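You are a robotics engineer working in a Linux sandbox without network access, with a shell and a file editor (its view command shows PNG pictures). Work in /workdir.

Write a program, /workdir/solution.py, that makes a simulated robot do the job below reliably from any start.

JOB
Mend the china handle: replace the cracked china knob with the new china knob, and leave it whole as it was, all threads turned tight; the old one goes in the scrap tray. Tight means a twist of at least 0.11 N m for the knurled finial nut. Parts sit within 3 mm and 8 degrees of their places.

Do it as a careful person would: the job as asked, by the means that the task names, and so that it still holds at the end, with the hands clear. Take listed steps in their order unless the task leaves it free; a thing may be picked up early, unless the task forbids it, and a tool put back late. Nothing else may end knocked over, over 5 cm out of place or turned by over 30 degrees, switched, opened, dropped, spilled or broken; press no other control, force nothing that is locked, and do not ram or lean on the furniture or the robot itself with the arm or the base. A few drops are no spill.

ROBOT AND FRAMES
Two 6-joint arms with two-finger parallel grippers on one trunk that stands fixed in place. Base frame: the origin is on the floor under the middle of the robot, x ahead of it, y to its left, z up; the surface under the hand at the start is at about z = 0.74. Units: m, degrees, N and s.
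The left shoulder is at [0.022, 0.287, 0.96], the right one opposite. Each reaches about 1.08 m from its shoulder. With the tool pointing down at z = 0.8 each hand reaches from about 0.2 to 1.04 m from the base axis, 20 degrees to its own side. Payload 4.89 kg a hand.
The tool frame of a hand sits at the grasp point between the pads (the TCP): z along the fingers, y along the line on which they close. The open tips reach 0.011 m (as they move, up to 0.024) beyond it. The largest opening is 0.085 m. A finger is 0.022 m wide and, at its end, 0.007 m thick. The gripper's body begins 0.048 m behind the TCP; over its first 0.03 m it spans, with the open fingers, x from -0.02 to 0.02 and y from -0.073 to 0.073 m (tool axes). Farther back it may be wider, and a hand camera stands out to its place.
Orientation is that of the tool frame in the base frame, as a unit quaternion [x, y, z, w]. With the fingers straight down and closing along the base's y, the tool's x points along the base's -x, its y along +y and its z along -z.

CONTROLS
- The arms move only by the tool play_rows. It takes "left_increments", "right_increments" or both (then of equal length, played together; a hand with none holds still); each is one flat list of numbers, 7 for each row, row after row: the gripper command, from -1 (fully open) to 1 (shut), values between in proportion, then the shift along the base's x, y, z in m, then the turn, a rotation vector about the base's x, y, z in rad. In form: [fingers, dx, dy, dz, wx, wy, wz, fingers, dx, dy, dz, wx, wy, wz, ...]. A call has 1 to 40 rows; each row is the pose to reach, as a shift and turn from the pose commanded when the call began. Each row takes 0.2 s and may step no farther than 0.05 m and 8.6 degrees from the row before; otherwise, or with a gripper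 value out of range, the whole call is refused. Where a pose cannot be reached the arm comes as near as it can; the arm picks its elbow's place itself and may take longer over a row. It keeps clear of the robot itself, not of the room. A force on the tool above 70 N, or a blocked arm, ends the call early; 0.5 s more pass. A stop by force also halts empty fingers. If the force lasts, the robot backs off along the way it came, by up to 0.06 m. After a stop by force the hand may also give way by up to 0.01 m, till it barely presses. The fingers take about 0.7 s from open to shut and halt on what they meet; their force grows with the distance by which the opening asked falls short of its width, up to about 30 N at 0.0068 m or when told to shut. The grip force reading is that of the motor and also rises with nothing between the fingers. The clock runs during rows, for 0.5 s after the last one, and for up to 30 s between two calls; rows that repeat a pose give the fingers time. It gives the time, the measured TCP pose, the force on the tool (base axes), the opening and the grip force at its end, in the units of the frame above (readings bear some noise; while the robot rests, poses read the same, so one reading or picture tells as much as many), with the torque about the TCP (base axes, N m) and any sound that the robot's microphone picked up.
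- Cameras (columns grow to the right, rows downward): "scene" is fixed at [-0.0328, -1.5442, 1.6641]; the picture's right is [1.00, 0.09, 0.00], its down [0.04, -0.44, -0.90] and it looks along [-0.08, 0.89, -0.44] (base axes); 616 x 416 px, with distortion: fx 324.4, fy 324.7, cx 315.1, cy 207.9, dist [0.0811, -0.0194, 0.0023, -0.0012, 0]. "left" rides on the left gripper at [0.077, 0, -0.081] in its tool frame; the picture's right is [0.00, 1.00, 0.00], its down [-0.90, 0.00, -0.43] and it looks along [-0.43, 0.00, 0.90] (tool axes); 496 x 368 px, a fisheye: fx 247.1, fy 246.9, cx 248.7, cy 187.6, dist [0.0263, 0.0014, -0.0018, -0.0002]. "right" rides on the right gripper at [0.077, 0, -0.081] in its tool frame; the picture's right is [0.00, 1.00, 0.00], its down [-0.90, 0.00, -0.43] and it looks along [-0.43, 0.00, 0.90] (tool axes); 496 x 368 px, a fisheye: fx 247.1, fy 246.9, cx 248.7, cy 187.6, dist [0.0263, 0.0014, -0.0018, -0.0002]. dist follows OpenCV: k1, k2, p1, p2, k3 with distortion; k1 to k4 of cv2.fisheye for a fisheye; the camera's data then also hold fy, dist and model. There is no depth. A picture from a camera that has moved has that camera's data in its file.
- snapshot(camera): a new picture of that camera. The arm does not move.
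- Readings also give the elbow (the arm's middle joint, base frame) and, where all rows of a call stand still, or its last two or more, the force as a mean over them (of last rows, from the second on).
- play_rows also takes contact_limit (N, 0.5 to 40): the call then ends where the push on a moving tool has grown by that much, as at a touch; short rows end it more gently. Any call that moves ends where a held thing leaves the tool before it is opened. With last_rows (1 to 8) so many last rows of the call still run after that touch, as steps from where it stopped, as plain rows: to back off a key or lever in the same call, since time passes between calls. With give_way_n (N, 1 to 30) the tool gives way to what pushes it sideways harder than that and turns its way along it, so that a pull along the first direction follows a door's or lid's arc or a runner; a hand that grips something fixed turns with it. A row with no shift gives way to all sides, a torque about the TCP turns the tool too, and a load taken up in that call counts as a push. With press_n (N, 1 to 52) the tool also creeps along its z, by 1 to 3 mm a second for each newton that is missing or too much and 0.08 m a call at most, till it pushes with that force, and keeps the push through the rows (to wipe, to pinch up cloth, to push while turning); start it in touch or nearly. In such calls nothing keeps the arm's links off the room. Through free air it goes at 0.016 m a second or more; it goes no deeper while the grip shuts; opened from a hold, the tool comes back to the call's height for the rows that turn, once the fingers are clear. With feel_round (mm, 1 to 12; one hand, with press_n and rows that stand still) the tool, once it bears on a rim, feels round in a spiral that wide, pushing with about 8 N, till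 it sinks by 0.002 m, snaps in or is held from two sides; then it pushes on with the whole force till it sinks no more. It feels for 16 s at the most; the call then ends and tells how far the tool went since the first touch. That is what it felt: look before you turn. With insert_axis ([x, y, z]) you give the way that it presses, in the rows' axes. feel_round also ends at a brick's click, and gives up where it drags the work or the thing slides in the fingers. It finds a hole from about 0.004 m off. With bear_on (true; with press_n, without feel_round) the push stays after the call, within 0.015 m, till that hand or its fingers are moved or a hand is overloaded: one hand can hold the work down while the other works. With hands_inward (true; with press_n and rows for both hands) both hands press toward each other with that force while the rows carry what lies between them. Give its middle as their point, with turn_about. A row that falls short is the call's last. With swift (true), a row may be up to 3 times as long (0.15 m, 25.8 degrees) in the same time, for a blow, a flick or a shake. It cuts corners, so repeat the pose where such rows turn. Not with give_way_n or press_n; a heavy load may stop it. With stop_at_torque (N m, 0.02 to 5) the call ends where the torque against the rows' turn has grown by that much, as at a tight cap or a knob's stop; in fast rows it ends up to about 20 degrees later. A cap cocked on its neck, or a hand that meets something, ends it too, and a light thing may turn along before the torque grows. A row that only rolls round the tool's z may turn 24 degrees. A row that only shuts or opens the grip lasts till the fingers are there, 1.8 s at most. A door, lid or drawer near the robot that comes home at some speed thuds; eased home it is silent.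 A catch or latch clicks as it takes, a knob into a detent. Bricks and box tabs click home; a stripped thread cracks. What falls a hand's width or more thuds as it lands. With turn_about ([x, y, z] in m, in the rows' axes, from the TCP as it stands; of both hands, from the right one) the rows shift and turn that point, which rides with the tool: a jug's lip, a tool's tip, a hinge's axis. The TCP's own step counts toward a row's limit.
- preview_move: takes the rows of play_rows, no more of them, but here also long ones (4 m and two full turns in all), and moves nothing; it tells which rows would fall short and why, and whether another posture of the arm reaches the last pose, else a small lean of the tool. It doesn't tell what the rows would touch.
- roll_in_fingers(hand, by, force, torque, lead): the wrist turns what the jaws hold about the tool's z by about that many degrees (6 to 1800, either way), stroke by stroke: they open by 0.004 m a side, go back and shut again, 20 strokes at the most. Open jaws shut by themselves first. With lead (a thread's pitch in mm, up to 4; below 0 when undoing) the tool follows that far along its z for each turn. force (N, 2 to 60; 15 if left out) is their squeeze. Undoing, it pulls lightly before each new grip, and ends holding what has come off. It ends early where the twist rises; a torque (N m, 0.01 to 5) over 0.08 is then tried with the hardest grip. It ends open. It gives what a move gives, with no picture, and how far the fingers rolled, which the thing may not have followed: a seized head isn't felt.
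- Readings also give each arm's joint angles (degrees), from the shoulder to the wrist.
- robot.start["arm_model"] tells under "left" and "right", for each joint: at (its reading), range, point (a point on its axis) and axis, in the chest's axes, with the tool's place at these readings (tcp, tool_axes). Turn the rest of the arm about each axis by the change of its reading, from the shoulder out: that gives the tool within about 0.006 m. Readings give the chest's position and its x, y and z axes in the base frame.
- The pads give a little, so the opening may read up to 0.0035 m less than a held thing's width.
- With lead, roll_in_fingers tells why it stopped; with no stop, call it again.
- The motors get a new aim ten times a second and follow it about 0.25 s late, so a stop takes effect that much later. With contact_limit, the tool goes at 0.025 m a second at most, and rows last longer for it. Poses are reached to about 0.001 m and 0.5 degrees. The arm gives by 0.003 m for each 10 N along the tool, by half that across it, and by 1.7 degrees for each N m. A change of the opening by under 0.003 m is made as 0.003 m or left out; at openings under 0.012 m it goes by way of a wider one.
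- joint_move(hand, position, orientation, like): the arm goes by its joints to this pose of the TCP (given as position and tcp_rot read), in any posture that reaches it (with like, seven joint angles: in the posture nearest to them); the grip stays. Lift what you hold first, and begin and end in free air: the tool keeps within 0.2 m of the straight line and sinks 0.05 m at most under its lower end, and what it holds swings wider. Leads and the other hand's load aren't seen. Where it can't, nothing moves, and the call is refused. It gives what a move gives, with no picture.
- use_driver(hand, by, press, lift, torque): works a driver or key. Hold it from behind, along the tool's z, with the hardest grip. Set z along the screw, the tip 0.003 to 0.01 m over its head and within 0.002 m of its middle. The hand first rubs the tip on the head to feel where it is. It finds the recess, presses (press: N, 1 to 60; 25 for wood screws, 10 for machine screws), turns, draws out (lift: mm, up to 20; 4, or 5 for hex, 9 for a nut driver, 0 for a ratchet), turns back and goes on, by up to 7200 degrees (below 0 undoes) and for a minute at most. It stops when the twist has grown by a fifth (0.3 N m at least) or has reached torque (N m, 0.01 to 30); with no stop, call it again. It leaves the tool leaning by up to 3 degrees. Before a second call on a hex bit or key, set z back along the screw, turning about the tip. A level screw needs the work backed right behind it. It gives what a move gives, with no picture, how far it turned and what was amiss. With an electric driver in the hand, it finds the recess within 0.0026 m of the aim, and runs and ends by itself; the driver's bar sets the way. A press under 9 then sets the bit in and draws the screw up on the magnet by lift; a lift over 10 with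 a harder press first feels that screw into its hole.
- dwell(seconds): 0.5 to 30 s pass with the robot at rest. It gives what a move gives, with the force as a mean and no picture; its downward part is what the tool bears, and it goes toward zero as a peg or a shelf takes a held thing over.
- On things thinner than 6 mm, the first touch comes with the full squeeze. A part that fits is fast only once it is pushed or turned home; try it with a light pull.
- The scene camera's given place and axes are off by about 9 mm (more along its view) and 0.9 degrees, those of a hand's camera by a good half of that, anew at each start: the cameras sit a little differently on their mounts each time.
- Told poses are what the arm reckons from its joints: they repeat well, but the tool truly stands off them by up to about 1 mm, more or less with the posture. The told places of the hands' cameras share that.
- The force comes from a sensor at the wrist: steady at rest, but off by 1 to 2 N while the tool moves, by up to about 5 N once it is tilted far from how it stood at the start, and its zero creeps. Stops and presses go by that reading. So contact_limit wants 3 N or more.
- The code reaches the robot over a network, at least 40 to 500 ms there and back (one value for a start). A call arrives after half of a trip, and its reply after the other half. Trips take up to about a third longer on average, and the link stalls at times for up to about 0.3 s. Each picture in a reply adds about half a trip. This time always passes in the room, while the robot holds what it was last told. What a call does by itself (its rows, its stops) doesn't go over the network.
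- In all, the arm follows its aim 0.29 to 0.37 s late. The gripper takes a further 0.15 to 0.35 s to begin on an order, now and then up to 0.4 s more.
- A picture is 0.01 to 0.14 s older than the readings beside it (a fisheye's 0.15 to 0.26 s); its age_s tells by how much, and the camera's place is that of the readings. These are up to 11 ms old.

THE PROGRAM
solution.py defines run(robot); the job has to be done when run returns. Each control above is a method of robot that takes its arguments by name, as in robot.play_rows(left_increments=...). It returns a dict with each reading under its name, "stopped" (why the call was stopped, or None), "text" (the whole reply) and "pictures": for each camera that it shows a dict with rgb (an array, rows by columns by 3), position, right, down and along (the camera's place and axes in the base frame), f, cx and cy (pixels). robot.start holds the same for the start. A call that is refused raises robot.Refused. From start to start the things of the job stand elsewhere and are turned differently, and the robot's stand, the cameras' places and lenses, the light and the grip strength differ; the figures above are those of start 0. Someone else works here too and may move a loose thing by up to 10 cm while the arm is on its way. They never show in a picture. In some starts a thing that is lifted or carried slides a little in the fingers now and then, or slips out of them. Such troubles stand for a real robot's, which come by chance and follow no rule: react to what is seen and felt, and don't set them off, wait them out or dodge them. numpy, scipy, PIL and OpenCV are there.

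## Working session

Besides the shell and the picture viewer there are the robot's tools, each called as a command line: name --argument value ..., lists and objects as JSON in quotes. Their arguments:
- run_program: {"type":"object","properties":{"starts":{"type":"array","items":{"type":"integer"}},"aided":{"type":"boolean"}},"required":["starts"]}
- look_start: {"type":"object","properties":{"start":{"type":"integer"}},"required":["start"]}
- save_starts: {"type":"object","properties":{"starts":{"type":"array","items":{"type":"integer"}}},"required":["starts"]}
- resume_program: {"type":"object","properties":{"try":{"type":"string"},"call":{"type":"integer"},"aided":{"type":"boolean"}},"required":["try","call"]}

Start 0 reads:
time_s: 0.0
left_position: [0.5426, 0.1411, 1.1455]
left_tcp_rot: [-0.001, 1.0, 0.0, 0.0]
left_ft_force: [0.0, 0.0, 0.0]
left_moment: [0.0, 0.0, 0.0]
left_opening: 0.0851
left_gripper_force: 0.1
left_joint angles: [16.1, 6.6, 0.0, 82.6, 89.3, 90.0, 16.1]
left_elbow: [0.1051, 0.4001, 1.3819]
right_position: [0.5679, -0.3851, 1.0764]
right_tcp_rot: [-0.001, 1.0, -0.002, 0.001]
right_ft_force: [0.0, 0.0, 0.0]
right_moment: [0.0, 0.0, 0.0]
right_opening: 0.0851
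right_gripper_force: 0.0
right_joint angles: [-11.3, 0.5, 0.0, 99.3, 100.0, 90.2, -11.4]
right_elbow: [0.065, -0.4141, 1.3851]
chest position: [-0.0, 0.0, 0.96]
chest axes: [[1.0, 0.0004, 0.0], [-0.0004, 1.0, 0.0], [0.0, 0.0, 1.0]]
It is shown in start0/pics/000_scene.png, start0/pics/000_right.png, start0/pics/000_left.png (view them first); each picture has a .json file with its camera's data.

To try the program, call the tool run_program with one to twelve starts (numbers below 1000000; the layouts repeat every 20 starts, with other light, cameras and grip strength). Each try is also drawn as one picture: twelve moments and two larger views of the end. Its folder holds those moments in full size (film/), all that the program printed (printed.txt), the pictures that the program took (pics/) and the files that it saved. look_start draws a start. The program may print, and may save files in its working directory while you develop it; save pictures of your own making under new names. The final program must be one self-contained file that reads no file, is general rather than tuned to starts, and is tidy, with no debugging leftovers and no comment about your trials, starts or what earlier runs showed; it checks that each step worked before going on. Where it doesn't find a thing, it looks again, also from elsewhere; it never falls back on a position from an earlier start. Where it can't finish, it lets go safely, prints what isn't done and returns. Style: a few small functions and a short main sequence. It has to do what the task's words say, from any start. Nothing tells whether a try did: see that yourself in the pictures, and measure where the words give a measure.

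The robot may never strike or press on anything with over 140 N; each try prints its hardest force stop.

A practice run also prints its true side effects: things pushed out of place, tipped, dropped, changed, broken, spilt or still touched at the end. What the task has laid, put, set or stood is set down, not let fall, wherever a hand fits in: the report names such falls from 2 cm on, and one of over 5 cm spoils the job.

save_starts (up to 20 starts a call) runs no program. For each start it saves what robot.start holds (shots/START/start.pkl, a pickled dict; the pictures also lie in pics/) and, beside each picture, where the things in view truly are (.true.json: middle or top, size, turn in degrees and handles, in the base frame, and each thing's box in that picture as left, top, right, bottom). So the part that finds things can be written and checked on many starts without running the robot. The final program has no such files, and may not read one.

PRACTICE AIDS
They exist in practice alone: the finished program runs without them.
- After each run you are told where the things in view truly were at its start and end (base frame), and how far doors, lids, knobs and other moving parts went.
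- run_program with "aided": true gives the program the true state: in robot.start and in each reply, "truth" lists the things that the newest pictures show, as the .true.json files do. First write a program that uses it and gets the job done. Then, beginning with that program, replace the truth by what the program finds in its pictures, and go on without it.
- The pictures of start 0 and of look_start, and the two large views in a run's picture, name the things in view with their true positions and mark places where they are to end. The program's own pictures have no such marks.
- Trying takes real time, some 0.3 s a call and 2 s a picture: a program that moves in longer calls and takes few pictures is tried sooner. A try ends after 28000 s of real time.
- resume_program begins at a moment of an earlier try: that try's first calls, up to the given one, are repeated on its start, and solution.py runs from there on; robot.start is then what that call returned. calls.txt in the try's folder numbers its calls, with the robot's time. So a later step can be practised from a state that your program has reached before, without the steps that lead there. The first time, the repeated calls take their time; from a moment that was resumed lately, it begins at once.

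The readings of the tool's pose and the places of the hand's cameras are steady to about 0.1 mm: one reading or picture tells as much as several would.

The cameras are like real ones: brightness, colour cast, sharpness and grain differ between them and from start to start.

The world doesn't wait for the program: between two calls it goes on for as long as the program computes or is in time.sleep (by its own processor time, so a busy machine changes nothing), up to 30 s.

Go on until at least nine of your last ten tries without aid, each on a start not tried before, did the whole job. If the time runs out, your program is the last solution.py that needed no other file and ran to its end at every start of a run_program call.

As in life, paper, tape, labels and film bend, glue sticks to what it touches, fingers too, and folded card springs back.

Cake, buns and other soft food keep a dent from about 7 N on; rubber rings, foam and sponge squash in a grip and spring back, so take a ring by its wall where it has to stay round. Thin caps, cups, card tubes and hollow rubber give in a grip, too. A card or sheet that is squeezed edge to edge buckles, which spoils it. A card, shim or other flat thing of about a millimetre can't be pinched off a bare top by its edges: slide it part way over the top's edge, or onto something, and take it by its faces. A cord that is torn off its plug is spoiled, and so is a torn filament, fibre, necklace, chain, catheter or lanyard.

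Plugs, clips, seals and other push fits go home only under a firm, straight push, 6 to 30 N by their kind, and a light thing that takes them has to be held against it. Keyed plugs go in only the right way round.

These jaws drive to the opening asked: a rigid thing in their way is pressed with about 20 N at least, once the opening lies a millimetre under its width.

```bash
cd /workdir; ls -laR . | head -50; cat start0/pics/*.json; nproc; python3 -c "import cv2, scipy, numpy; print(cv2.__version__, scipy.__version__, numpy.__version__)"
```

```text
.:
total 16
drwxr-xr-x  4 agent agent 4096 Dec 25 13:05 .
drwxr-xr-x 22 root  root  4096 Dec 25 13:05 ..
drwxr-xr-x  2 agent agent 4096 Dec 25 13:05 pics
drwxr-xr-x  3 agent agent 4096 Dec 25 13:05 start0

./pics:
total 8
drwxr-xr-x 2 agent agent 4096 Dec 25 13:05 .
drwxr-xr-x 4 agent agent 4096 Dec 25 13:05 ..

./start0:
total 12
drwxr-xr-x 3 agent agent 4096 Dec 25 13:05 .
drwxr-xr-x 4 agent agent 4096 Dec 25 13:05 ..
drwxr-xr-x 2 agent agent 4096 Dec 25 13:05 pics

./start0/pics:
total 824
drwxr-xr-x 2 agent agent   4096 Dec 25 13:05 .
drwxr-xr-x 3 agent agent   4096 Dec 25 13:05 ..
-rw-r--r-- 1 agent agent    272 Jan  1  1970 000_left.json
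-rw-r--r-- 1 agent agent 226193 Jan  1  1970 000_left.png
-rw-r--r-- 1 agent agent    273 Jan  1  1970 000_right.json
-rw-r--r-- 1 agent agent 226425 Jan  1  1970 000_right.png
-rw-r--r-- 1 agent agent    276 Jan  1  1970 000_scene.json
-rw-r--r-- 1 agent agent 363148 Jan  1  1970 000_scene.png
{"position": [0.4655, 0.1408, 1.2269], "right": [-0.0018, 1.0, 0.0008], "down": [0.9032, 0.0013, 0.4291], "along": [0.4291, 0.0016, -0.9032], "f": 247.1, "cx": 248.7, "cy": 187.6, "fy": 246.9, "dist": [0.0263, 0.0014, -0.0018, -0.0002], "model": "fisheye", "age_s": 0.243}{"position": [0.4905, -0.3852, 1.1576], "right": [-0.0032, 1.0, -0.002], "down": [0.9026, 0.0038, 0.4304], "along": [0.4304, -0.0005, -0.9026], "f": 247.1, "cx": 248.7, "cy": 187.6, "fy": 246.9, "dist": [0.0263, 0.0014, -0.0018, -0.0002], "model": "fisheye", "age_s": 0.18}{"position": [-0.0328, -1.5442, 1.6641], "right": [0.9961, 0.0884, 0.0], "down": [0.0389, -0.4382, -0.898], "along": [-0.0794, 0.8945, -0.4399], "f": 324.4, "cx": 315.1, "cy": 207.9, "fy": 324.7, "dist": [0.0811, -0.0194, 0.0023, -0.0012, 0], "model": "radial", "age_s": 0.02}2
4.12.0 1.16.1 2.3.5
```

View /workdir/start0/pics/000_scene.png

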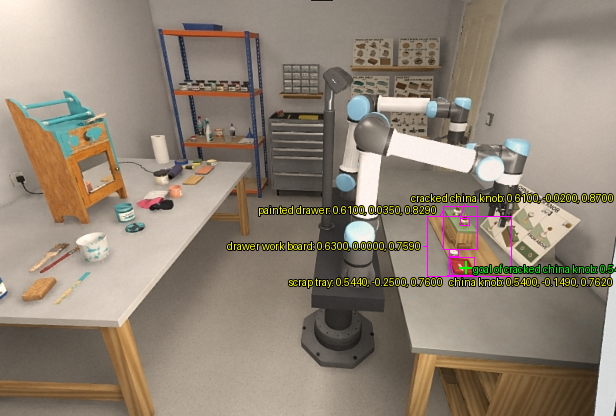

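View /workdir/start0/pics/000_right.png

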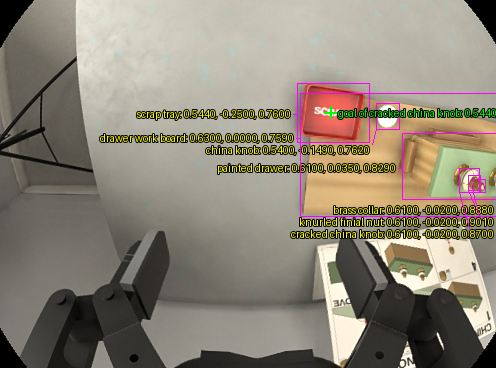

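View /workdir/start0/pics/000_left.png

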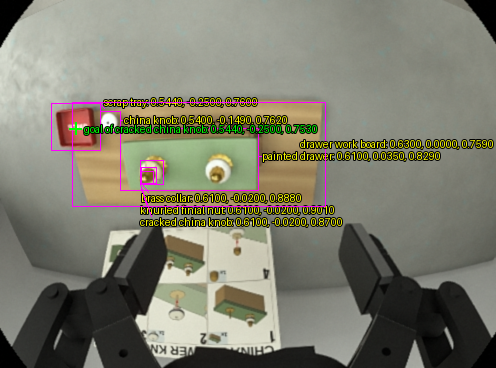

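save_starts --starts '[0,1,2,3,4,5,6,7,8,9,10,11,12,13,14,15,16,17,18,19]'

```text
shots/0: start.pkl, pics/000_scene.true.json, pics/000_right.true.json, pics/000_left.true.json
shots/1: start.pkl, pics/000_scene.true.json, pics/000_right.true.json, pics/000_left.true.json
shots/2: start.pkl, pics/000_scene.true.json, pics/000_right.true.json, pics/000_left.true.json
shots/3: start.pkl, pics/000_scene.true.json, pics/000_right.true.json, pics/000_left.true.json
shots/4: start.pkl, pics/000_scene.true.json, pics/000_right.true.json, pics/000_left.true.json
shots/5: start.pkl, pics/000_scene.true.json, pics/000_right.true.json, pics/000_left.true.json
shots/6: start.pkl, pics/000_scene.true.json, pics/000_right.true.json, pics/000_left.true.json
shots/7: start.pkl, pics/000_scene.true.json, pics/000_right.true.json, pics/000_left.true.json
shots/8: start.pkl, pics/000_scene.true.json, pics/000_right.true.json, pics/000_left.true.json
shots/9: start.pkl, pics/000_scene.true.json, pics/000_right.true.json, pics/000_left.true.json
shots/10: start.pkl, pics/000_scene.true.json, pics/000_right.true.json, pics/000_left.true.json
shots/11: start.pkl, pics/000_scene.true.json, pics/000_right.true.json, pics/000_left.true.json
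shots/12: start.pkl, pics/000_scene.true.json, pics/000_right.true.json, pics/000_left.true.json
shots/13: start.pkl, pics/000_scene.true.json, pics/000_right.true.json, pics/000_left.true.json
shots/14: start.pkl, pics/000_scene.true.json, pics/000_right.true.json, pics/000_left.true.json
shots/15: start.pkl, pics/000_scene.true.json, pics/000_right.true.json, pics/000_left.true.json
shots/16: start.pkl, pics/000_scene.true.json, pics/000_right.true.json, pics/000_left.true.json
shots/17: start.pkl, pics/000_scene.true.json, pics/000_right.true.json, pics/000_left.true.json
shots/18: start.pkl, pics/000_scene.true.json, pics/000_right.true.json, pics/000_left.true.json
shots/19: start.pkl, pics/000_scene.true.json, pics/000_right.true.json, pics/000_left.true.json
```

```bash
cd /workdir; ls shots/0 shots/0/pics; cat shots/0/pics/000_left.true.json; echo; cat shots/0/pics/000_scene.true.json; python3 -c "
import pickle
d=pickle.load(open('shots/0/start.pkl','rb'))
for k,v in d.items():
    if k=='pictures':
        for c,p in v.items(): print(c,{a:(b if a!='rgb' else b.shape) for a,b in p.items()})
    else: print(k,repr(v))
"
```

```text
shots/0:
pics
start.pkl

shots/0/pics:
000_left.json
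000_left.png
000_left.true.json
000_right.json
000_right.png
000_right.true.json
000_scene.json
000_scene.png
000_scene.true.json
{"time_s": 0.0, "things": [{"name": "china knob", "centre": [0.54, -0.149, 0.762], "size": [0.039, 0.037, 0.027], "yaw": 58.0, "tilt": 0, "foot_top_z": [0.749, 0.776], "box": [100, 111, 120, 132]}, {"name": "brass collar", "centre": [0.61, -0.02, 0.888], "size": [0.023, 0.022, 0.008], "yaw": -90.0, "tilt": 0, "foot_top_z": [0.884, 0.892], "box": [141, 167, 156, 183]}, {"name": "knurled finial nut", "centre": [0.61, -0.02, 0.901], "size": [0.017, 0.016, 0.018], "yaw": -90.0, "tilt": 0, "foot_top_z": [0.892, 0.91], "box": [140, 171, 153, 184]}, {"name": "cracked china knob", "centre": [0.61, -0.02, 0.87], "size": [0.039, 0.037, 0.027], "yaw": -90.0, "tilt": 0, "foot_top_z": [0.857, 0.884], "box": [140, 160, 163, 184]}, {"name": "scrap tray", "top": [0.544, -0.25, 0.753], "size": [0.094, 0.079], "yaw": 86.0}, {"name": "scrap tray", "centre": [0.544, -0.25, 0.76], "size": [0.1, 0.085, 0.022], "yaw": 86.0, "tilt": 0, "foot_top_z": [0.749, 0.771], "box": [51, 103, 100, 150]}, {"name": "painted drawer", "centre": [0.61, 0.035, 0.829], "size": [0.232, 0.09, 0.16], "yaw": -90.0, "tilt": 0, "foot_top_z": [0.749, 0.909], "box": [120, 128, 258, 190]}, {"name": "drawer work board", "centre": [0.63, 0.0, 0.759], "size": [0.56, 0.23, 0.039], "yaw": -90.0, "tilt": 0, "foot_top_z": [0.74, 0.779], "box": [72, 102, 325, 206]}]}
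{"time_s": 0.0, "things": [{"name": "china knob", "centre": [0.54, -0.149, 0.762], "size": [0.039, 0.037, 0.027], "yaw": 58.0, "tilt": 0, "foot_top_z": [0.749, 0.776], "box": [449, 249, 458, 256]}, {"name": "brass collar", "centre": [0.61, -0.02, 0.888], "size": [0.023, 0.022, 0.008], "yaw": -90.0, "tilt": 0, "foot_top_z": [0.884, 0.892]}, {"name": "knurled finial nut", "centre": [0.61, -0.02, 0.901], "size": [0.017, 0.016, 0.018], "yaw": -90.0, "tilt": 0, "foot_top_z": [0.892, 0.91]}, {"name": "cracked china knob", "centre": [0.61, -0.02, 0.87], "size": [0.039, 0.037, 0.027], "yaw": -90.0, "tilt": 0, "foot_top_z": [0.857, 0.884], "box": [460, 218, 469, 225]}, {"name": "scrap tray", "top": [0.544, -0.25, 0.753], "size": [0.094, 0.079], "yaw": 86.0}, {"name": "scrap tray", "centre": [0.544, -0.25, 0.76], "size": [0.1, 0.085, 0.022], "yaw": 86.0, "tilt": 0, "foot_top_z": [0.749, 0.771], "box": [449, 257, 474, 275]}, {"name": "painted drawer", "centre": [0.61, 0.035, 0.829], "size": [0.232, 0.09, 0.16], "yaw": -90.0, "tilt": 0, "foot_top_z": [0.749, 0.909], "box": [443, 206, 477, 249]}, {"name": "drawer work board", "centre": [0.63, 0.0, 0.759], "size": [0.56, 0.23, 0.039], "yaw": -90.0, "tilt": 0, "foot_top_z": [0.74, 0.779], "box": [427, 216, 511, 276]}]}stopped None
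text 'time_s: 0.0\nleft_position: [0.5426, 0.1411, 1.1455]\nleft_tcp_rot: [-0.001, 1.0, 0.0, 0.0]\nleft_ft_force: [0.0, 0.0, 0.0]\nleft_moment: [0.0, 0.0, 0.0]\nleft_opening: 0.0851\nleft_gripper_force: 0.1\nleft_joint angles: [16.1, 6.6, 0.0, 82.6, 89.3, 90.0, 16.1]\nleft_elbow: [0.1051, 0.4001, 1.3819]\nright_position: [0.5679, -0.3851, 1.0764]\nright_tcp_rot: [-0.001, 1.0, -0.002, 0.001]\nright_ft_force: [0.0, 0.0, 0.0]\nright_moment: [0.0, 0.0, 0.0]\nright_opening: 0.0851\nright_gripper_force: 0.0\nright_joint angles: [-11.3, 0.5, 0.0, 99.3, 100.0, 90.2, -11.4]\nright_elbow: [0.065, -0.4141, 1.3851]\nchest position: [-0.0, 0.0, 0.96]\nchest axes: [[1.0, 0.0004, 0.0], [-0.0004, 1.0, 0.0], [0.0, 0.0, 1.0]]'
time_s 0.0
left_position [0.5426, 0.1411, 1.1455]
left_tcp_rot [-0.001, 1.0, 0.0, 0.0]
left_ft_force [0.0, 0.0, 0.0]
left_moment [0.0, 0.0, 0.0]
left_opening 0.0851
left_gripper_force 0.1
left_joint angles [16.1, 6.6, 0.0, 82.6, 89.3, 90.0, 16.1]
left_elbow [0.1051, 0.4001, 1.3819]
right_position [0.5679, -0.3851, 1.0764]
right_tcp_rot [-0.001, 1.0, -0.002, 0.001]
right_ft_force [0.0, 0.0, 0.0]
right_moment [0.0, 0.0, 0.0]
right_opening 0.0851
right_gripper_force 0.0
right_joint angles [-11.3, 0.5, 0.0, 99.3, 100.0, 90.2, -11.4]
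right_elbow [0.065, -0.4141, 1.3851]
chest position [-0.0, 0.0, 0.96]
chest axes [[1.0, 0.0004, 0.0], [-0.0004, 1.0, 0.0], [0.0, 0.0, 1.0]]
scene {'position': array([-0.0328, -1.5442,  1.6641]), 'right': array([0.9961, 0.0884, 0.    ]), 'down': array([ 0.0389, -0.4382, -0.898 ]), 'along': array([-0.0794,  0.8945, -0.4399]), 'f': 324.4, 'cx': 315.1, 'cy': 207.9, 'fy': 324.7, 'dist': array([ 0.0811, -0.0194,  0.0023, -0.0012,  0.    ]), 'model': 'radial', 'age_s': 0.02, 'rgb': (416, 616, 3)}
right {'position': array([ 0.4905, -0.3852,  1.1576]), 'right': array([-0.0032,  1.    , -0.002 ]), 'down': array([0.9026, 0.0038, 0.4304]), 'along': array([ 4.304e-01, -5.000e-04, -9.026e-01]), 'f': 247.1, 'cx': 248.7, 'cy': 187.6, 'fy': 246.9, 'dist': array([ 0.0263,  0.0014, -0.0018, -0.0002]), 'model': 'fisheye', 'age_s': 0.18, 'rgb': (368, 496, 3)}
left {'position': array([0.4655, 0.1408, 1.2269]), 'right': array([-1.8e-03,  1.0e+00,  8.0e-04]), 'down': array([0.9032, 0.0013, 0.4291]), 'along': array([ 0.4291,  0.0016, -0.9032]), 'f': 247.1, 'cx': 248.7, 'cy': 187.6, 'fy': 246.9, 'dist': array([ 0.0263,  0.0014, -0.0018, -0.0002]), 'model': 'fisheye', 'age_s': 0.243, 'rgb': (368, 496, 3)}
arm_model {'left': {'at': [16.11, 6.61, 0.0, 82.61, 89.26, 89.98, 16.15], 'range': [[-170.0, 170.0], [-95.0, 112.0], [0.0, 0.0], [2.0, 164.0], [-66.0, 273.0], [-170.0, 170.0], [-175.0, 175.0]], 'point': [[0.06, 0.42, 0.0], [0.0217, 0.2874, 0.0], [0.0217, 0.2874, 0.0], [0.1051, 0.3997, 0.4222], [0.4817, 0.2909, 0.4275], [0.4464, 0.1689, 0.4275], [0.5426, 0.1411, 0.3275]], 'axis': [[0.0, 0.0, -1.0], [0.2774, 0.9607, 0.0], [0.0, 0.0, 0.0], [0.2774, 0.9607, 0.0], [-0.2774, -0.9607, 0.0], [0.9607, -0.2774, 0.0005], [-0.0004, 0.0005, 1.0]], 'slides': [False, False, False, False, False, False, False], 'tcp':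 [0.5426, 0.1411, 0.1855], 'tool_axes': [[-1.0, -0.0007, -0.0004], [-0.0007, 1.0, -0.0005], [0.0004, -0.0005, -1.0]]}, 'right': {'at': [-11.29, 0.54, 0.0, 99.26, 99.97, 90.15, -11.4], 'range': [[-170.0, 170.0], [-95.0, 112.0], [0.0, 0.0], [2.0, 164.0], [-66.0, 273.0], [-170.0, 170.0], [-175.0, 175.0]], 'point': [[0.06, -0.42, 0.0], [0.087, -0.2847, 0.0], [0.087, -0.2847, 0.0], [0.0653, -0.4139, 0.425], [0.4441, -0.4895, 0.3583], [0.469, -0.365, 0.3583], [0.5673, -0.3849, 0.2586]], 'axis': [[0.0, 0.0, 1.0], [0.1958, 0.9807, 0.0], [0.0, 0.0, 0.0], [0.1958, 0.9807, 0.0], [-0.1958, -0.9807, 0.0], [-0.9806, 0.1958, -0.0029], [0.0024, -0.0032, -1.0]], 'slides': [False, False, False, False, False, False, False], 'tcp': [0.5676, -0.3853, 0.1165], 'tool_axes': [[-1.0, -0.002, -0.0024], [-0.002, 1.0, -0.0032], [0.0024, -0.0032, -1.0]]}}
```

```bash
cd /workdir; mkdir -p dev; cat > dev/summ.py <<'E'
import pickle, json, numpy as np
from PIL import Image
for s in range(20):
    d=pickle.load(open(f'shots/{s}/start.pkl','rb'))
    th={}
    for c in ['scene','left','right']:
        for t in json.load(open(f'shots/{s}/pics/000_{c}.true.json'))['things']:
            if 'centre' in t: th.setdefault(t['name'],t)
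    print('---',s,d['left_position'],d['left_tcp_rot'],d['right_position'],d['right_tcp_rot'],d['chest position'],d['pictures']['scene']['position'])
    for n,t in sorted(th.items()): print('   ',n,t['centre'],t['size'],t['yaw'],t['foot_top_z'])
for c in ['left','right','scene']:
  for h in range(2):
    ims=[pickle.load(open(f'shots/{s}/start.pkl','rb'))['pictures'][c]['rgb'] for s in range(h*10,h*10+10)]
    ims+= [ims[0]*0]*2
    Image.fromarray(np.vstack([np.hstack(ims[i*4:i*4+4]) for i in range(3)])).save(f'dev/m_{c}{h}.png')
E
python3 dev/summ.py
```

```text
--- 0 [0.5426, 0.1411, 1.1455] [-0.001, 1.0, 0.0, 0.0] [0.5679, -0.3851, 1.0764] [-0.001, 1.0, -0.002, 0.001] [-0.0, 0.0, 0.96] [-0.0328 -1.5442  1.6641]
    brass collar [0.61, -0.02, 0.888] [0.023, 0.022, 0.008] -90.0 [0.884, 0.892]
    china knob [0.54, -0.149, 0.762] [0.039, 0.037, 0.027] 58.0 [0.749, 0.776]
    cracked china knob [0.61, -0.02, 0.87] [0.039, 0.037, 0.027] -90.0 [0.857, 0.884]
    drawer work board [0.63, 0.0, 0.759] [0.56, 0.23, 0.039] -90.0 [0.74, 0.779]
    knurled finial nut [0.61, -0.02, 0.901] [0.017, 0.016, 0.018] -90.0 [0.892, 0.91]
    painted drawer [0.61, 0.035, 0.829] [0.232, 0.09, 0.16] -90.0 [0.749, 0.909]
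    scrap tray [0.544, -0.25, 0.76] [0.1, 0.085, 0.022] 86.0 [0.749, 0.771]
--- 1 [0.6348, 0.4962, 1.1113] [0.002, 1.0, 0.0, -0.001] [0.5406, -0.1476, 1.1483] [-0.001, 1.0, 0.0, -0.001] [0.0001, 0.0001, 0.9601] [-0.3469 -1.3798  1.6047]
    brass collar [0.71, 0.18, 0.888] [0.023, 0.022, 0.008] -90.0 [0.884, 0.892]
    china knob [0.603, -0.001, 0.756] [0.039, 0.037, 0.027] 152.0 [0.728, 0.783]
    cracked china knob [0.71, 0.18, 0.87] [0.039, 0.037, 0.027] -90.0 [0.857, 0.884]
    knurled finial nut [0.71, 0.18, 0.901] [0.017, 0.016, 0.018] -90.0 [0.892, 0.91]
    painted drawer [0.71, 0.235, 0.829] [0.232, 0.09, 0.16] -90.0 [0.749, 0.909]
--- 2 [0.5155, 0.2198, 1.1025] [-0.001, 1.0, 0.0, 0.001] [0.5797, -0.2444, 1.0653] [0.0, 1.0, 0.0, 0.0] [0.0, -0.0, 0.9602] [-0.2039 -1.5682  1.2591]
    brass collar [0.66, 0.08, 0.888] [0.023, 0.022, 0.008] -90.0 [0.884, 0.892]
    china knob [0.627, -0.081, 0.762] [0.039, 0.037, 0.027] 60.0 [0.749, 0.776]
    cracked china knob [0.66, 0.08, 0.87] [0.039, 0.037, 0.027] -90.0 [0.857, 0.884]
    drawer work board [0.68, 0.1, 0.759] [0.56, 0.23, 0.039] -90.0 [0.74, 0.779]
    knurled finial nut [0.66, 0.08, 0.901] [0.017, 0.016, 0.018] -90.0 [0.892, 0.91]
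    painted drawer [0.66, 0.135, 0.829] [0.232, 0.09, 0.16] -90.0 [0.749, 0.909]
    scrap tray [0.73, -0.1, 0.76] [0.1, 0.085, 0.022] -90.0 [0.749, 0.771]
--- 3 [0.6076, 0.4488, 1.1586] [0.0, 1.0, 0.0, 0.0] [0.4725, -0.0408, 1.1179] [0.0, 1.0, 0.0, 0.001] [0.0001, 0.0001, 0.9599] [ 0.0099 -1.3527  1.2307]
    brass collar [0.56, 0.18, 0.888] [0.023, 0.022, 0.008] -90.0 [0.884, 0.892]
    china knob [0.445, -0.02, 0.753] [0.039, 0.037, 0.027] 125.0 [0.74, 0.767]
    cracked china knob [0.56, 0.18, 0.87] [0.039, 0.037, 0.027] -90.0 [0.857, 0.884]
    knurled finial nut [0.56, 0.18, 0.901] [0.017, 0.016, 0.018] -90.0 [0.892, 0.91]
    painted drawer [0.56, 0.235, 0.829] [0.232, 0.09, 0.16] -90.0 [0.749, 0.909]
    scrap tray [0.573, -0.02, 0.76] [0.1, 0.085, 0.022] 70.0 [0.749, 0.771]
--- 4 [0.5241, 0.1988, 1.0991] [0.0, 1.0, 0.0, 0.0] [0.656, -0.2966, 1.0996] [0.0, 1.0, 0.0, 0.0] [-0.0001, 0.0001, 0.9599] [-0.1754  1.4266  2.0528]
    brass collar [0.56, 0.03, 0.888] [0.023, 0.022, 0.008] -90.0 [0.884, 0.892]
    china knob [0.64, -0.005, 0.762] [0.039, 0.037, 0.027] -86.0 [0.749, 0.776]
    cracked china knob [0.56, 0.03, 0.87] [0.039, 0.037, 0.027] -90.0 [0.857, 0.884]
    drawer knob leaflet [0.857, 0.066, 0.873] [0.42, 0.193, 0.265] -88.0 [0.74, 1.005]
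    drawer work board [0.58, 0.05, 0.759] [0.56, 0.23, 0.039] -90.0 [0.74, 0.779]
    knurled finial nut [0.56, 0.03, 0.901] [0.017, 0.016, 0.018] -90.0 [0.892, 0.91]
    painted drawer [0.56, 0.085, 0.829] [0.232, 0.09, 0.16] -90.0 [0.749, 0.909]
    scrap tray [0.611, -0.118, 0.76] [0.1, 0.085, 0.022] 95.0 [0.749, 0.771]
--- 5 [0.5541, 0.3281, 1.0892] [0.0, 1.0, 0.0, 0.0] [0.5771, -0.2696, 1.0669] [0.0, 1.0, 0.0, 0.0] [0.0001, 0.0001, 0.96] [-0.5503 -1.5462  1.4422]
    brass collar [0.61, 0.08, 0.888] [0.023, 0.022, 0.008] -90.0 [0.884, 0.892]
    china knob [0.497, -0.101, 0.753] [0.039, 0.037, 0.027] -59.0 [0.74, 0.767]
    cracked china knob [0.61, 0.08, 0.87] [0.039, 0.037, 0.027] -90.0 [0.857, 0.884]
    drawer work board [0.63, 0.1, 0.759] [0.56, 0.23, 0.039] -90.0 [0.74, 0.779]
    knurled finial nut [0.61, 0.08, 0.901] [0.017, 0.016, 0.018] -90.0 [0.892, 0.91]
    painted drawer [0.61, 0.135, 0.829] [0.232, 0.09, 0.16] -90.0 [0.749, 0.909]
    scrap tray [0.622, -0.13, 0.76] [0.1, 0.085, 0.022] -125.0 [0.749, 0.771]
--- 6 [0.572, 0.2679, 1.0634] [0.0, 1.0, -0.001, 0.0] [0.6212, -0.249, 1.0821] [0.0, 1.0, 0.0, -0.001] [0.0, -0.0, 0.96] [-0.2301 -1.5727  1.4044]
    brass collar [0.71, 0.03, 0.888] [0.023, 0.022, 0.008] -90.0 [0.884, 0.892]
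    china knob [0.689, -0.117, 0.762] [0.039, 0.037, 0.027] 45.0 [0.749, 0.776]
    cracked china knob [0.71, 0.03, 0.87] [0.039, 0.037, 0.027] -90.0 [0.857, 0.884]
    drawer work board [0.73, 0.05, 0.759] [0.56, 0.23, 0.039] -90.0 [0.74, 0.779]
    knurled finial nut [0.71, 0.03, 0.901] [0.017, 0.016, 0.018] -90.0 [0.892, 0.91]
    painted drawer [0.71, 0.085, 0.829] [0.232, 0.09, 0.16] -90.0 [0.749, 0.909]
    scrap tray [0.78, -0.15, 0.76] [0.1, 0.085, 0.022] -90.0 [0.749, 0.771]
--- 7 [0.6718, 0.3964, 1.0854] [0.0, 1.0, 0.0, 0.001] [0.542, -0.1418, 1.1062] [0.0, 1.0, 0.0, 0.0] [0.0002, -0.0002, 0.9602] [-0.3877 -1.4565  1.2942]
    brass collar [0.66, 0.18, 0.888] [0.023, 0.022, 0.008] -90.0 [0.884, 0.892]
    china knob [0.614, -0.045, 0.762] [0.039, 0.037, 0.027] -139.0 [0.749, 0.776]
    cracked china knob [0.66, 0.18, 0.87] [0.039, 0.037, 0.027] -90.0 [0.857, 0.884]
    drawer knob leaflet [0.919, 0.122, 0.873] [0.42, 0.193, 0.265] -88.0 [0.74, 1.005]
    drawer work board [0.68, 0.2, 0.759] [0.56, 0.23, 0.039] -90.0 [0.74, 0.779]
    knurled finial nut [0.66, 0.18, 0.901] [0.017, 0.016, 0.018] -90.0 [0.892, 0.91]
    painted drawer [0.66, 0.235, 0.829] [0.232, 0.09, 0.16] -90.0 [0.749, 0.909]
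    scrap tray [0.73, 0.0, 0.76] [0.1, 0.085, 0.022] -90.0 [0.749, 0.771]
--- 8 [0.5549, 0.2128, 1.1315] [0.0, 1.0, 0.0, 0.0] [0.5013, -0.2507, 1.1611] [0.0, 1.0, 0.0, -0.001] [0.0, -0.0, 0.96] [ 0.1874 -1.0988  2.105 ]
    brass collar [0.71, 0.03, 0.888] [0.023, 0.022, 0.008] -90.0 [0.884, 0.892]
    china knob [0.672, -0.064, 0.762] [0.039, 0.037, 0.027] -5.0 [0.749, 0.776]
    cracked china knob [0.71, 0.03, 0.87] [0.039, 0.037, 0.027] -90.0 [0.857, 0.884]
    drawer work board [0.73, 0.05, 0.759] [0.56, 0.23, 0.039] -90.0 [0.74, 0.779]
    knurled finial nut [0.71, 0.03, 0.901] [0.017, 0.016, 0.018] -90.0 [0.892, 0.91]
    painted drawer [0.71, 0.085, 0.829] [0.232, 0.09, 0.16] -90.0 [0.749, 0.909]
--- 9 [0.5852, 0.2469, 1.14] [-0.003, 1.0, -0.002, 0.0] [0.5817, -0.2048, 1.1252] [0.0, 1.0, -0.001, 0.0] [0.0001, -0.0001, 0.96] [0.1876 1.7124 1.3958]
    brass collar [0.61, 0.08, 0.888] [0.023, 0.022, 0.008] -90.0 [0.884, 0.892]
    china knob [0.704, 0.073, 0.762] [0.039, 0.037, 0.027] 23.0 [0.749, 0.776]
    cracked china knob [0.61, 0.08, 0.87] [0.039, 0.037, 0.027] -90.0 [0.857, 0.884]
    drawer knob leaflet [0.889, 0.151, 0.873] [0.42, 0.193, 0.265] -96.0 [0.74, 1.005]
    drawer work board [0.63, 0.1, 0.759] [0.56, 0.23, 0.039] -90.0 [0.74, 0.779]
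    knurled finial nut [0.61, 0.08, 0.901] [0.017, 0.016, 0.018] -90.0 [0.892, 0.91]
    painted drawer [0.61, 0.135, 0.829] [0.232, 0.09, 0.16] -90.0 [0.749, 0.909]
    scrap tray [0.68, -0.1, 0.76] [0.1, 0.085, 0.022] -90.0 [0.749, 0.771]
--- 10 [0.4847, 0.2813, 1.1352] [0.0, 1.0, 0.0, 0.0] [0.5042, -0.2452, 1.1252] [0.0, 1.0, 0.0, 0.001] [-0.0001, -0.0002, 0.9599] [-0.1766 -1.5531  1.2856]
    brass collar [0.61, 0.08, 0.888] [0.023, 0.022, 0.008] -90.0 [0.884, 0.892]
    china knob [0.584, -0.106, 0.762] [0.039, 0.037, 0.027] -132.0 [0.749, 0.776]
    cracked china knob [0.61, 0.08, 0.87] [0.039, 0.037, 0.027] -90.0 [0.857, 0.884]
    drawer work board [0.63, 0.1, 0.759] [0.56, 0.23, 0.039] -90.0 [0.74, 0.779]
    knurled finial nut [0.61, 0.08, 0.901] [0.017, 0.016, 0.018] -90.0 [0.892, 0.91]
    painted drawer [0.61, 0.135, 0.829] [0.232, 0.09, 0.16] -90.0 [0.749, 0.909]
    scrap tray [0.68, -0.1, 0.76] [0.1, 0.085, 0.022] -90.0 [0.749, 0.771]
--- 11 [0.5322, 0.1766, 1.0791] [0.0, 1.0, 0.0, 0.0] [0.497, -0.2591, 1.1256] [0.0, 1.0, 0.0, -0.001] [-0.0, 0.0001, 0.96] [-0.6417 -1.5805  2.1734]
    brass collar [0.56, 0.03, 0.888] [0.023, 0.022, 0.008] -90.0 [0.884, 0.892]
    china knob [0.477, -0.151, 0.762] [0.039, 0.037, 0.027] 45.0 [0.749, 0.776]
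    cracked china knob [0.56, 0.03, 0.87] [0.039, 0.037, 0.027] -90.0 [0.857, 0.884]
    drawer knob leaflet [0.813, -0.02, 0.873] [0.42, 0.193, 0.265] -91.0 [0.74, 1.005]
    drawer work board [0.58, 0.05, 0.759] [0.56, 0.23, 0.039] -90.0 [0.74, 0.779]
    knurled finial nut [0.56, 0.03, 0.901] [0.017, 0.016, 0.018] -90.0 [0.892, 0.91]
    painted drawer [0.56, 0.085, 0.829] [0.232, 0.09, 0.16] -90.0 [0.749, 0.909]
    scrap tray [0.587, -0.154, 0.76] [0.1, 0.085, 0.022] -71.0 [0.749, 0.771]
--- 12 [0.4702, 0.3883, 1.0966] [-0.001, 1.0, 0.0, 0.0] [0.5456, -0.1294, 1.1483] [0.0, 1.0, 0.0, 0.0] [-0.0001, -0.0001, 0.96] [-0.5416 -1.427   1.4334]
    brass collar [0.56, 0.18, 0.888] [0.023, 0.022, 0.008] -90.0 [0.884, 0.892]
    china knob [0.474, 0.048, 0.762] [0.039, 0.037, 0.027] -34.0 [0.749, 0.776]
    cracked china knob [0.56, 0.18, 0.87] [0.039, 0.037, 0.027] -90.0 [0.857, 0.884]
    drawer work board [0.58, 0.2, 0.759] [0.56, 0.23, 0.039] -90.0 [0.74, 0.779]
    knurled finial nut [0.56, 0.18, 0.901] [0.017, 0.016, 0.018] -90.0 [0.892, 0.91]
    painted drawer [0.56, 0.235, 0.829] [0.232, 0.09, 0.16] -90.0 [0.749, 0.909]
    scrap tray [0.63, 0.0, 0.76] [0.1, 0.085, 0.022] -90.0 [0.749, 0.771]
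--- 13 [0.5042, 0.2446, 1.152] [0.0, 1.0, 0.0, 0.0] [0.6133, -0.2148, 1.0873] [0.0, 1.0, 0.0, 0.0] [0.0001, -0.0, 0.96] [-0.6602 -1.5083  1.3428]
    brass collar [0.61, 0.13, 0.888] [0.023, 0.022, 0.008] -90.0 [0.884, 0.892]
    china knob [0.497, -0.03, 0.753] [0.039, 0.037, 0.027] -119.0 [0.74, 0.767]
    cracked china knob [0.61, 0.13, 0.87] [0.039, 0.037, 0.027] -90.0 [0.857, 0.884]
    drawer work board [0.63, 0.15, 0.759] [0.56, 0.23, 0.039] -90.0 [0.74, 0.779]
    knurled finial nut [0.61, 0.13, 0.901] [0.017, 0.016, 0.018] -90.0 [0.892, 0.91]
    painted drawer [0.61, 0.185, 0.829] [0.232, 0.09, 0.16] -90.0 [0.749, 0.909]
    scrap tray [0.607, -0.07, 0.76] [0.1, 0.085, 0.022] 113.0 [0.749, 0.771]
--- 14 [0.5372, 0.1624, 1.1072] [0.0, 1.0, 0.0, 0.0] [0.5094, -0.2333, 1.0817] [0.0, 1.0, 0.0, 0.0] [-0.0002, 0.0, 0.9599] [-0.3436 -1.5125  1.517 ]
    brass collar [0.71, 0.03, 0.888] [0.023, 0.022, 0.008] -90.0 [0.884, 0.892]
    china knob [0.598, -0.085, 0.753] [0.039, 0.037, 0.027] -29.0 [0.74, 0.767]
    cracked china knob [0.71, 0.03, 0.87] [0.039, 0.037, 0.027] -90.0 [0.857, 0.884]
    drawer work board [0.73, 0.05, 0.759] [0.56, 0.23, 0.039] -90.0 [0.74, 0.779]
    knurled finial nut [0.71, 0.03, 0.901] [0.017, 0.016, 0.018] -90.0 [0.892, 0.91]
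    painted drawer [0.71, 0.085, 0.829] [0.232, 0.09, 0.16] -90.0 [0.749, 0.909]
    scrap tray [0.78, -0.15, 0.76] [0.1, 0.085, 0.022] -90.0 [0.749, 0.771]
--- 15 [0.5961, 0.3866, 1.0806] [0.0, 1.0, 0.0, 0.0] [0.5393, -0.1515, 1.1682] [-0.001, 1.0, 0.0, 0.0] [0.0001, -0.0, 0.96] [-1.3405 -0.6817  2.192 ]
    brass collar [0.56, 0.13, 0.888] [0.023, 0.022, 0.008] -90.0 [0.884, 0.892]
    china knob [0.645, 0.078, 0.762] [0.039, 0.037, 0.027] -91.0 [0.749, 0.776]
    cracked china knob [0.56, 0.13, 0.87] [0.039, 0.037, 0.027] -90.0 [0.857, 0.884]
    drawer knob leaflet [0.84, 0.205, 0.873] [0.42, 0.193, 0.265] -97.0 [0.74, 1.005]
    drawer work board [0.58, 0.15, 0.759] [0.56, 0.23, 0.039] -90.0 [0.74, 0.779]
    knurled finial nut [0.56, 0.13, 0.901] [0.017, 0.016, 0.018] -90.0 [0.892, 0.91]
    painted drawer [0.56, 0.185, 0.829] [0.232, 0.09, 0.16] -90.0 [0.749, 0.909]
    scrap tray [0.63, -0.05, 0.76] [0.1, 0.085, 0.022] -90.0 [0.749, 0.771]
--- 16 [0.5362, 0.1636, 1.1249] [0.0, 1.0, 0.0, 0.0] [0.5069, -0.2399, 1.1618] [0.0, 1.0, 0.0, 0.0] [-0.0, 0.0001, 0.9601] [-0.3607 -1.4589  2.3319]
    brass collar [0.56, 0.03, 0.888] [0.023, 0.022, 0.008] -90.0 [0.884, 0.892]
    china knob [0.477, -0.113, 0.762] [0.039, 0.037, 0.027] -64.0 [0.749, 0.776]
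    cracked china knob [0.56, 0.03, 0.87] [0.039, 0.037, 0.027] -90.0 [0.857, 0.884]
    drawer work board [0.58, 0.05, 0.759] [0.56, 0.23, 0.039] -90.0 [0.74, 0.779]
    knurled finial nut [0.56, 0.03, 0.901] [0.017, 0.016, 0.018] -90.0 [0.892, 0.91]
    painted drawer [0.56, 0.085, 0.829] [0.232, 0.09, 0.16] -90.0 [0.749, 0.909]
    scrap tray [0.611, -0.115, 0.76] [0.1, 0.085, 0.022] -145.0 [0.749, 0.771]
--- 17 [0.5268, 0.1907, 1.1475] [-0.001, 1.0, 0.0, 0.0] [0.5889, -0.3347, 1.1092] [-0.001, 1.0, 0.0, 0.0] [-0.0, -0.0001, 0.96] [-0.0889 -1.4975  1.6657]
    brass collar [0.56, 0.03, 0.888] [0.023, 0.022, 0.008] -90.0 [0.884, 0.892]
    china knob [0.537, -0.1, 0.762] [0.039, 0.037, 0.027] -77.0 [0.749, 0.776]
    cracked china knob [0.56, 0.03, 0.87] [0.039, 0.037, 0.027] -90.0 [0.857, 0.884]
    drawer work board [0.58, 0.05, 0.759] [0.56, 0.23, 0.039] -90.0 [0.74, 0.779]
    knurled finial nut [0.56, 0.03, 0.901] [0.017, 0.016, 0.018] -90.0 [0.892, 0.91]
    painted drawer [0.56, 0.085, 0.829] [0.232, 0.09, 0.16] -90.0 [0.749, 0.909]
    scrap tray [0.63, -0.15, 0.76] [0.1, 0.085, 0.022] -90.0 [0.749, 0.771]
--- 18 [0.5709, 0.2867, 1.1307] [0.0, 1.0, 0.0, 0.0] [0.5065, -0.2401, 1.1246] [0.0, 1.0, 0.0, 0.0] [-0.0, -0.0, 0.9599] [-0.7891  1.4512  2.0498]
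    brass collar [0.61, 0.08, 0.888] [0.023, 0.022, 0.008] -90.0 [0.884, 0.892]
    china knob [0.592, -0.114, 0.762] [0.039, 0.037, 0.027] -94.0 [0.749, 0.776]
    cracked china knob [0.61, 0.08, 0.87] [0.039, 0.037, 0.027] -90.0 [0.857, 0.884]
    drawer work board [0.63, 0.1, 0.759] [0.56, 0.23, 0.039] -90.0 [0.74, 0.779]
    knurled finial nut [0.61, 0.08, 0.901] [0.017, 0.016, 0.018] -90.0 [0.892, 0.91]
    painted drawer [0.61, 0.135, 0.829] [0.232, 0.09, 0.16] -90.0 [0.749, 0.909]
    scrap tray [0.68, -0.1, 0.76] [0.1, 0.085, 0.022] -90.0 [0.749, 0.771]
--- 19 [0.601, 0.2691, 1.1496] [0.0, 1.0, 0.0, 0.0] [0.541, -0.1443, 1.1028] [-0.001, 1.0, 0.0, 0.0] [-0.0001, -0.0002, 0.96] [-0.2515 -1.5119  1.2439]
    brass collar [0.66, 0.08, 0.888] [0.023, 0.022, 0.008] -90.0 [0.884, 0.892]
    china knob [0.542, -0.068, 0.759] [0.039, 0.037, 0.027] -97.0 [0.734, 0.783]
    cracked china knob [0.66, 0.08, 0.87] [0.039, 0.037, 0.027] -90.0 [0.857, 0.884]
    drawer work board [0.68, 0.1, 0.759] [0.56, 0.23, 0.039] -90.0 [0.74, 0.779]
    knurled finial nut [0.66, 0.08, 0.901] [0.017, 0.016, 0.018] -90.0 [0.892, 0.91]
    painted drawer [0.66, 0.135, 0.829] [0.232, 0.09, 0.16] -90.0 [0.749, 0.909]
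    scrap tray [0.705, -0.074, 0.76] [0.1, 0.085, 0.022] 71.0 [0.749, 0.771]
```

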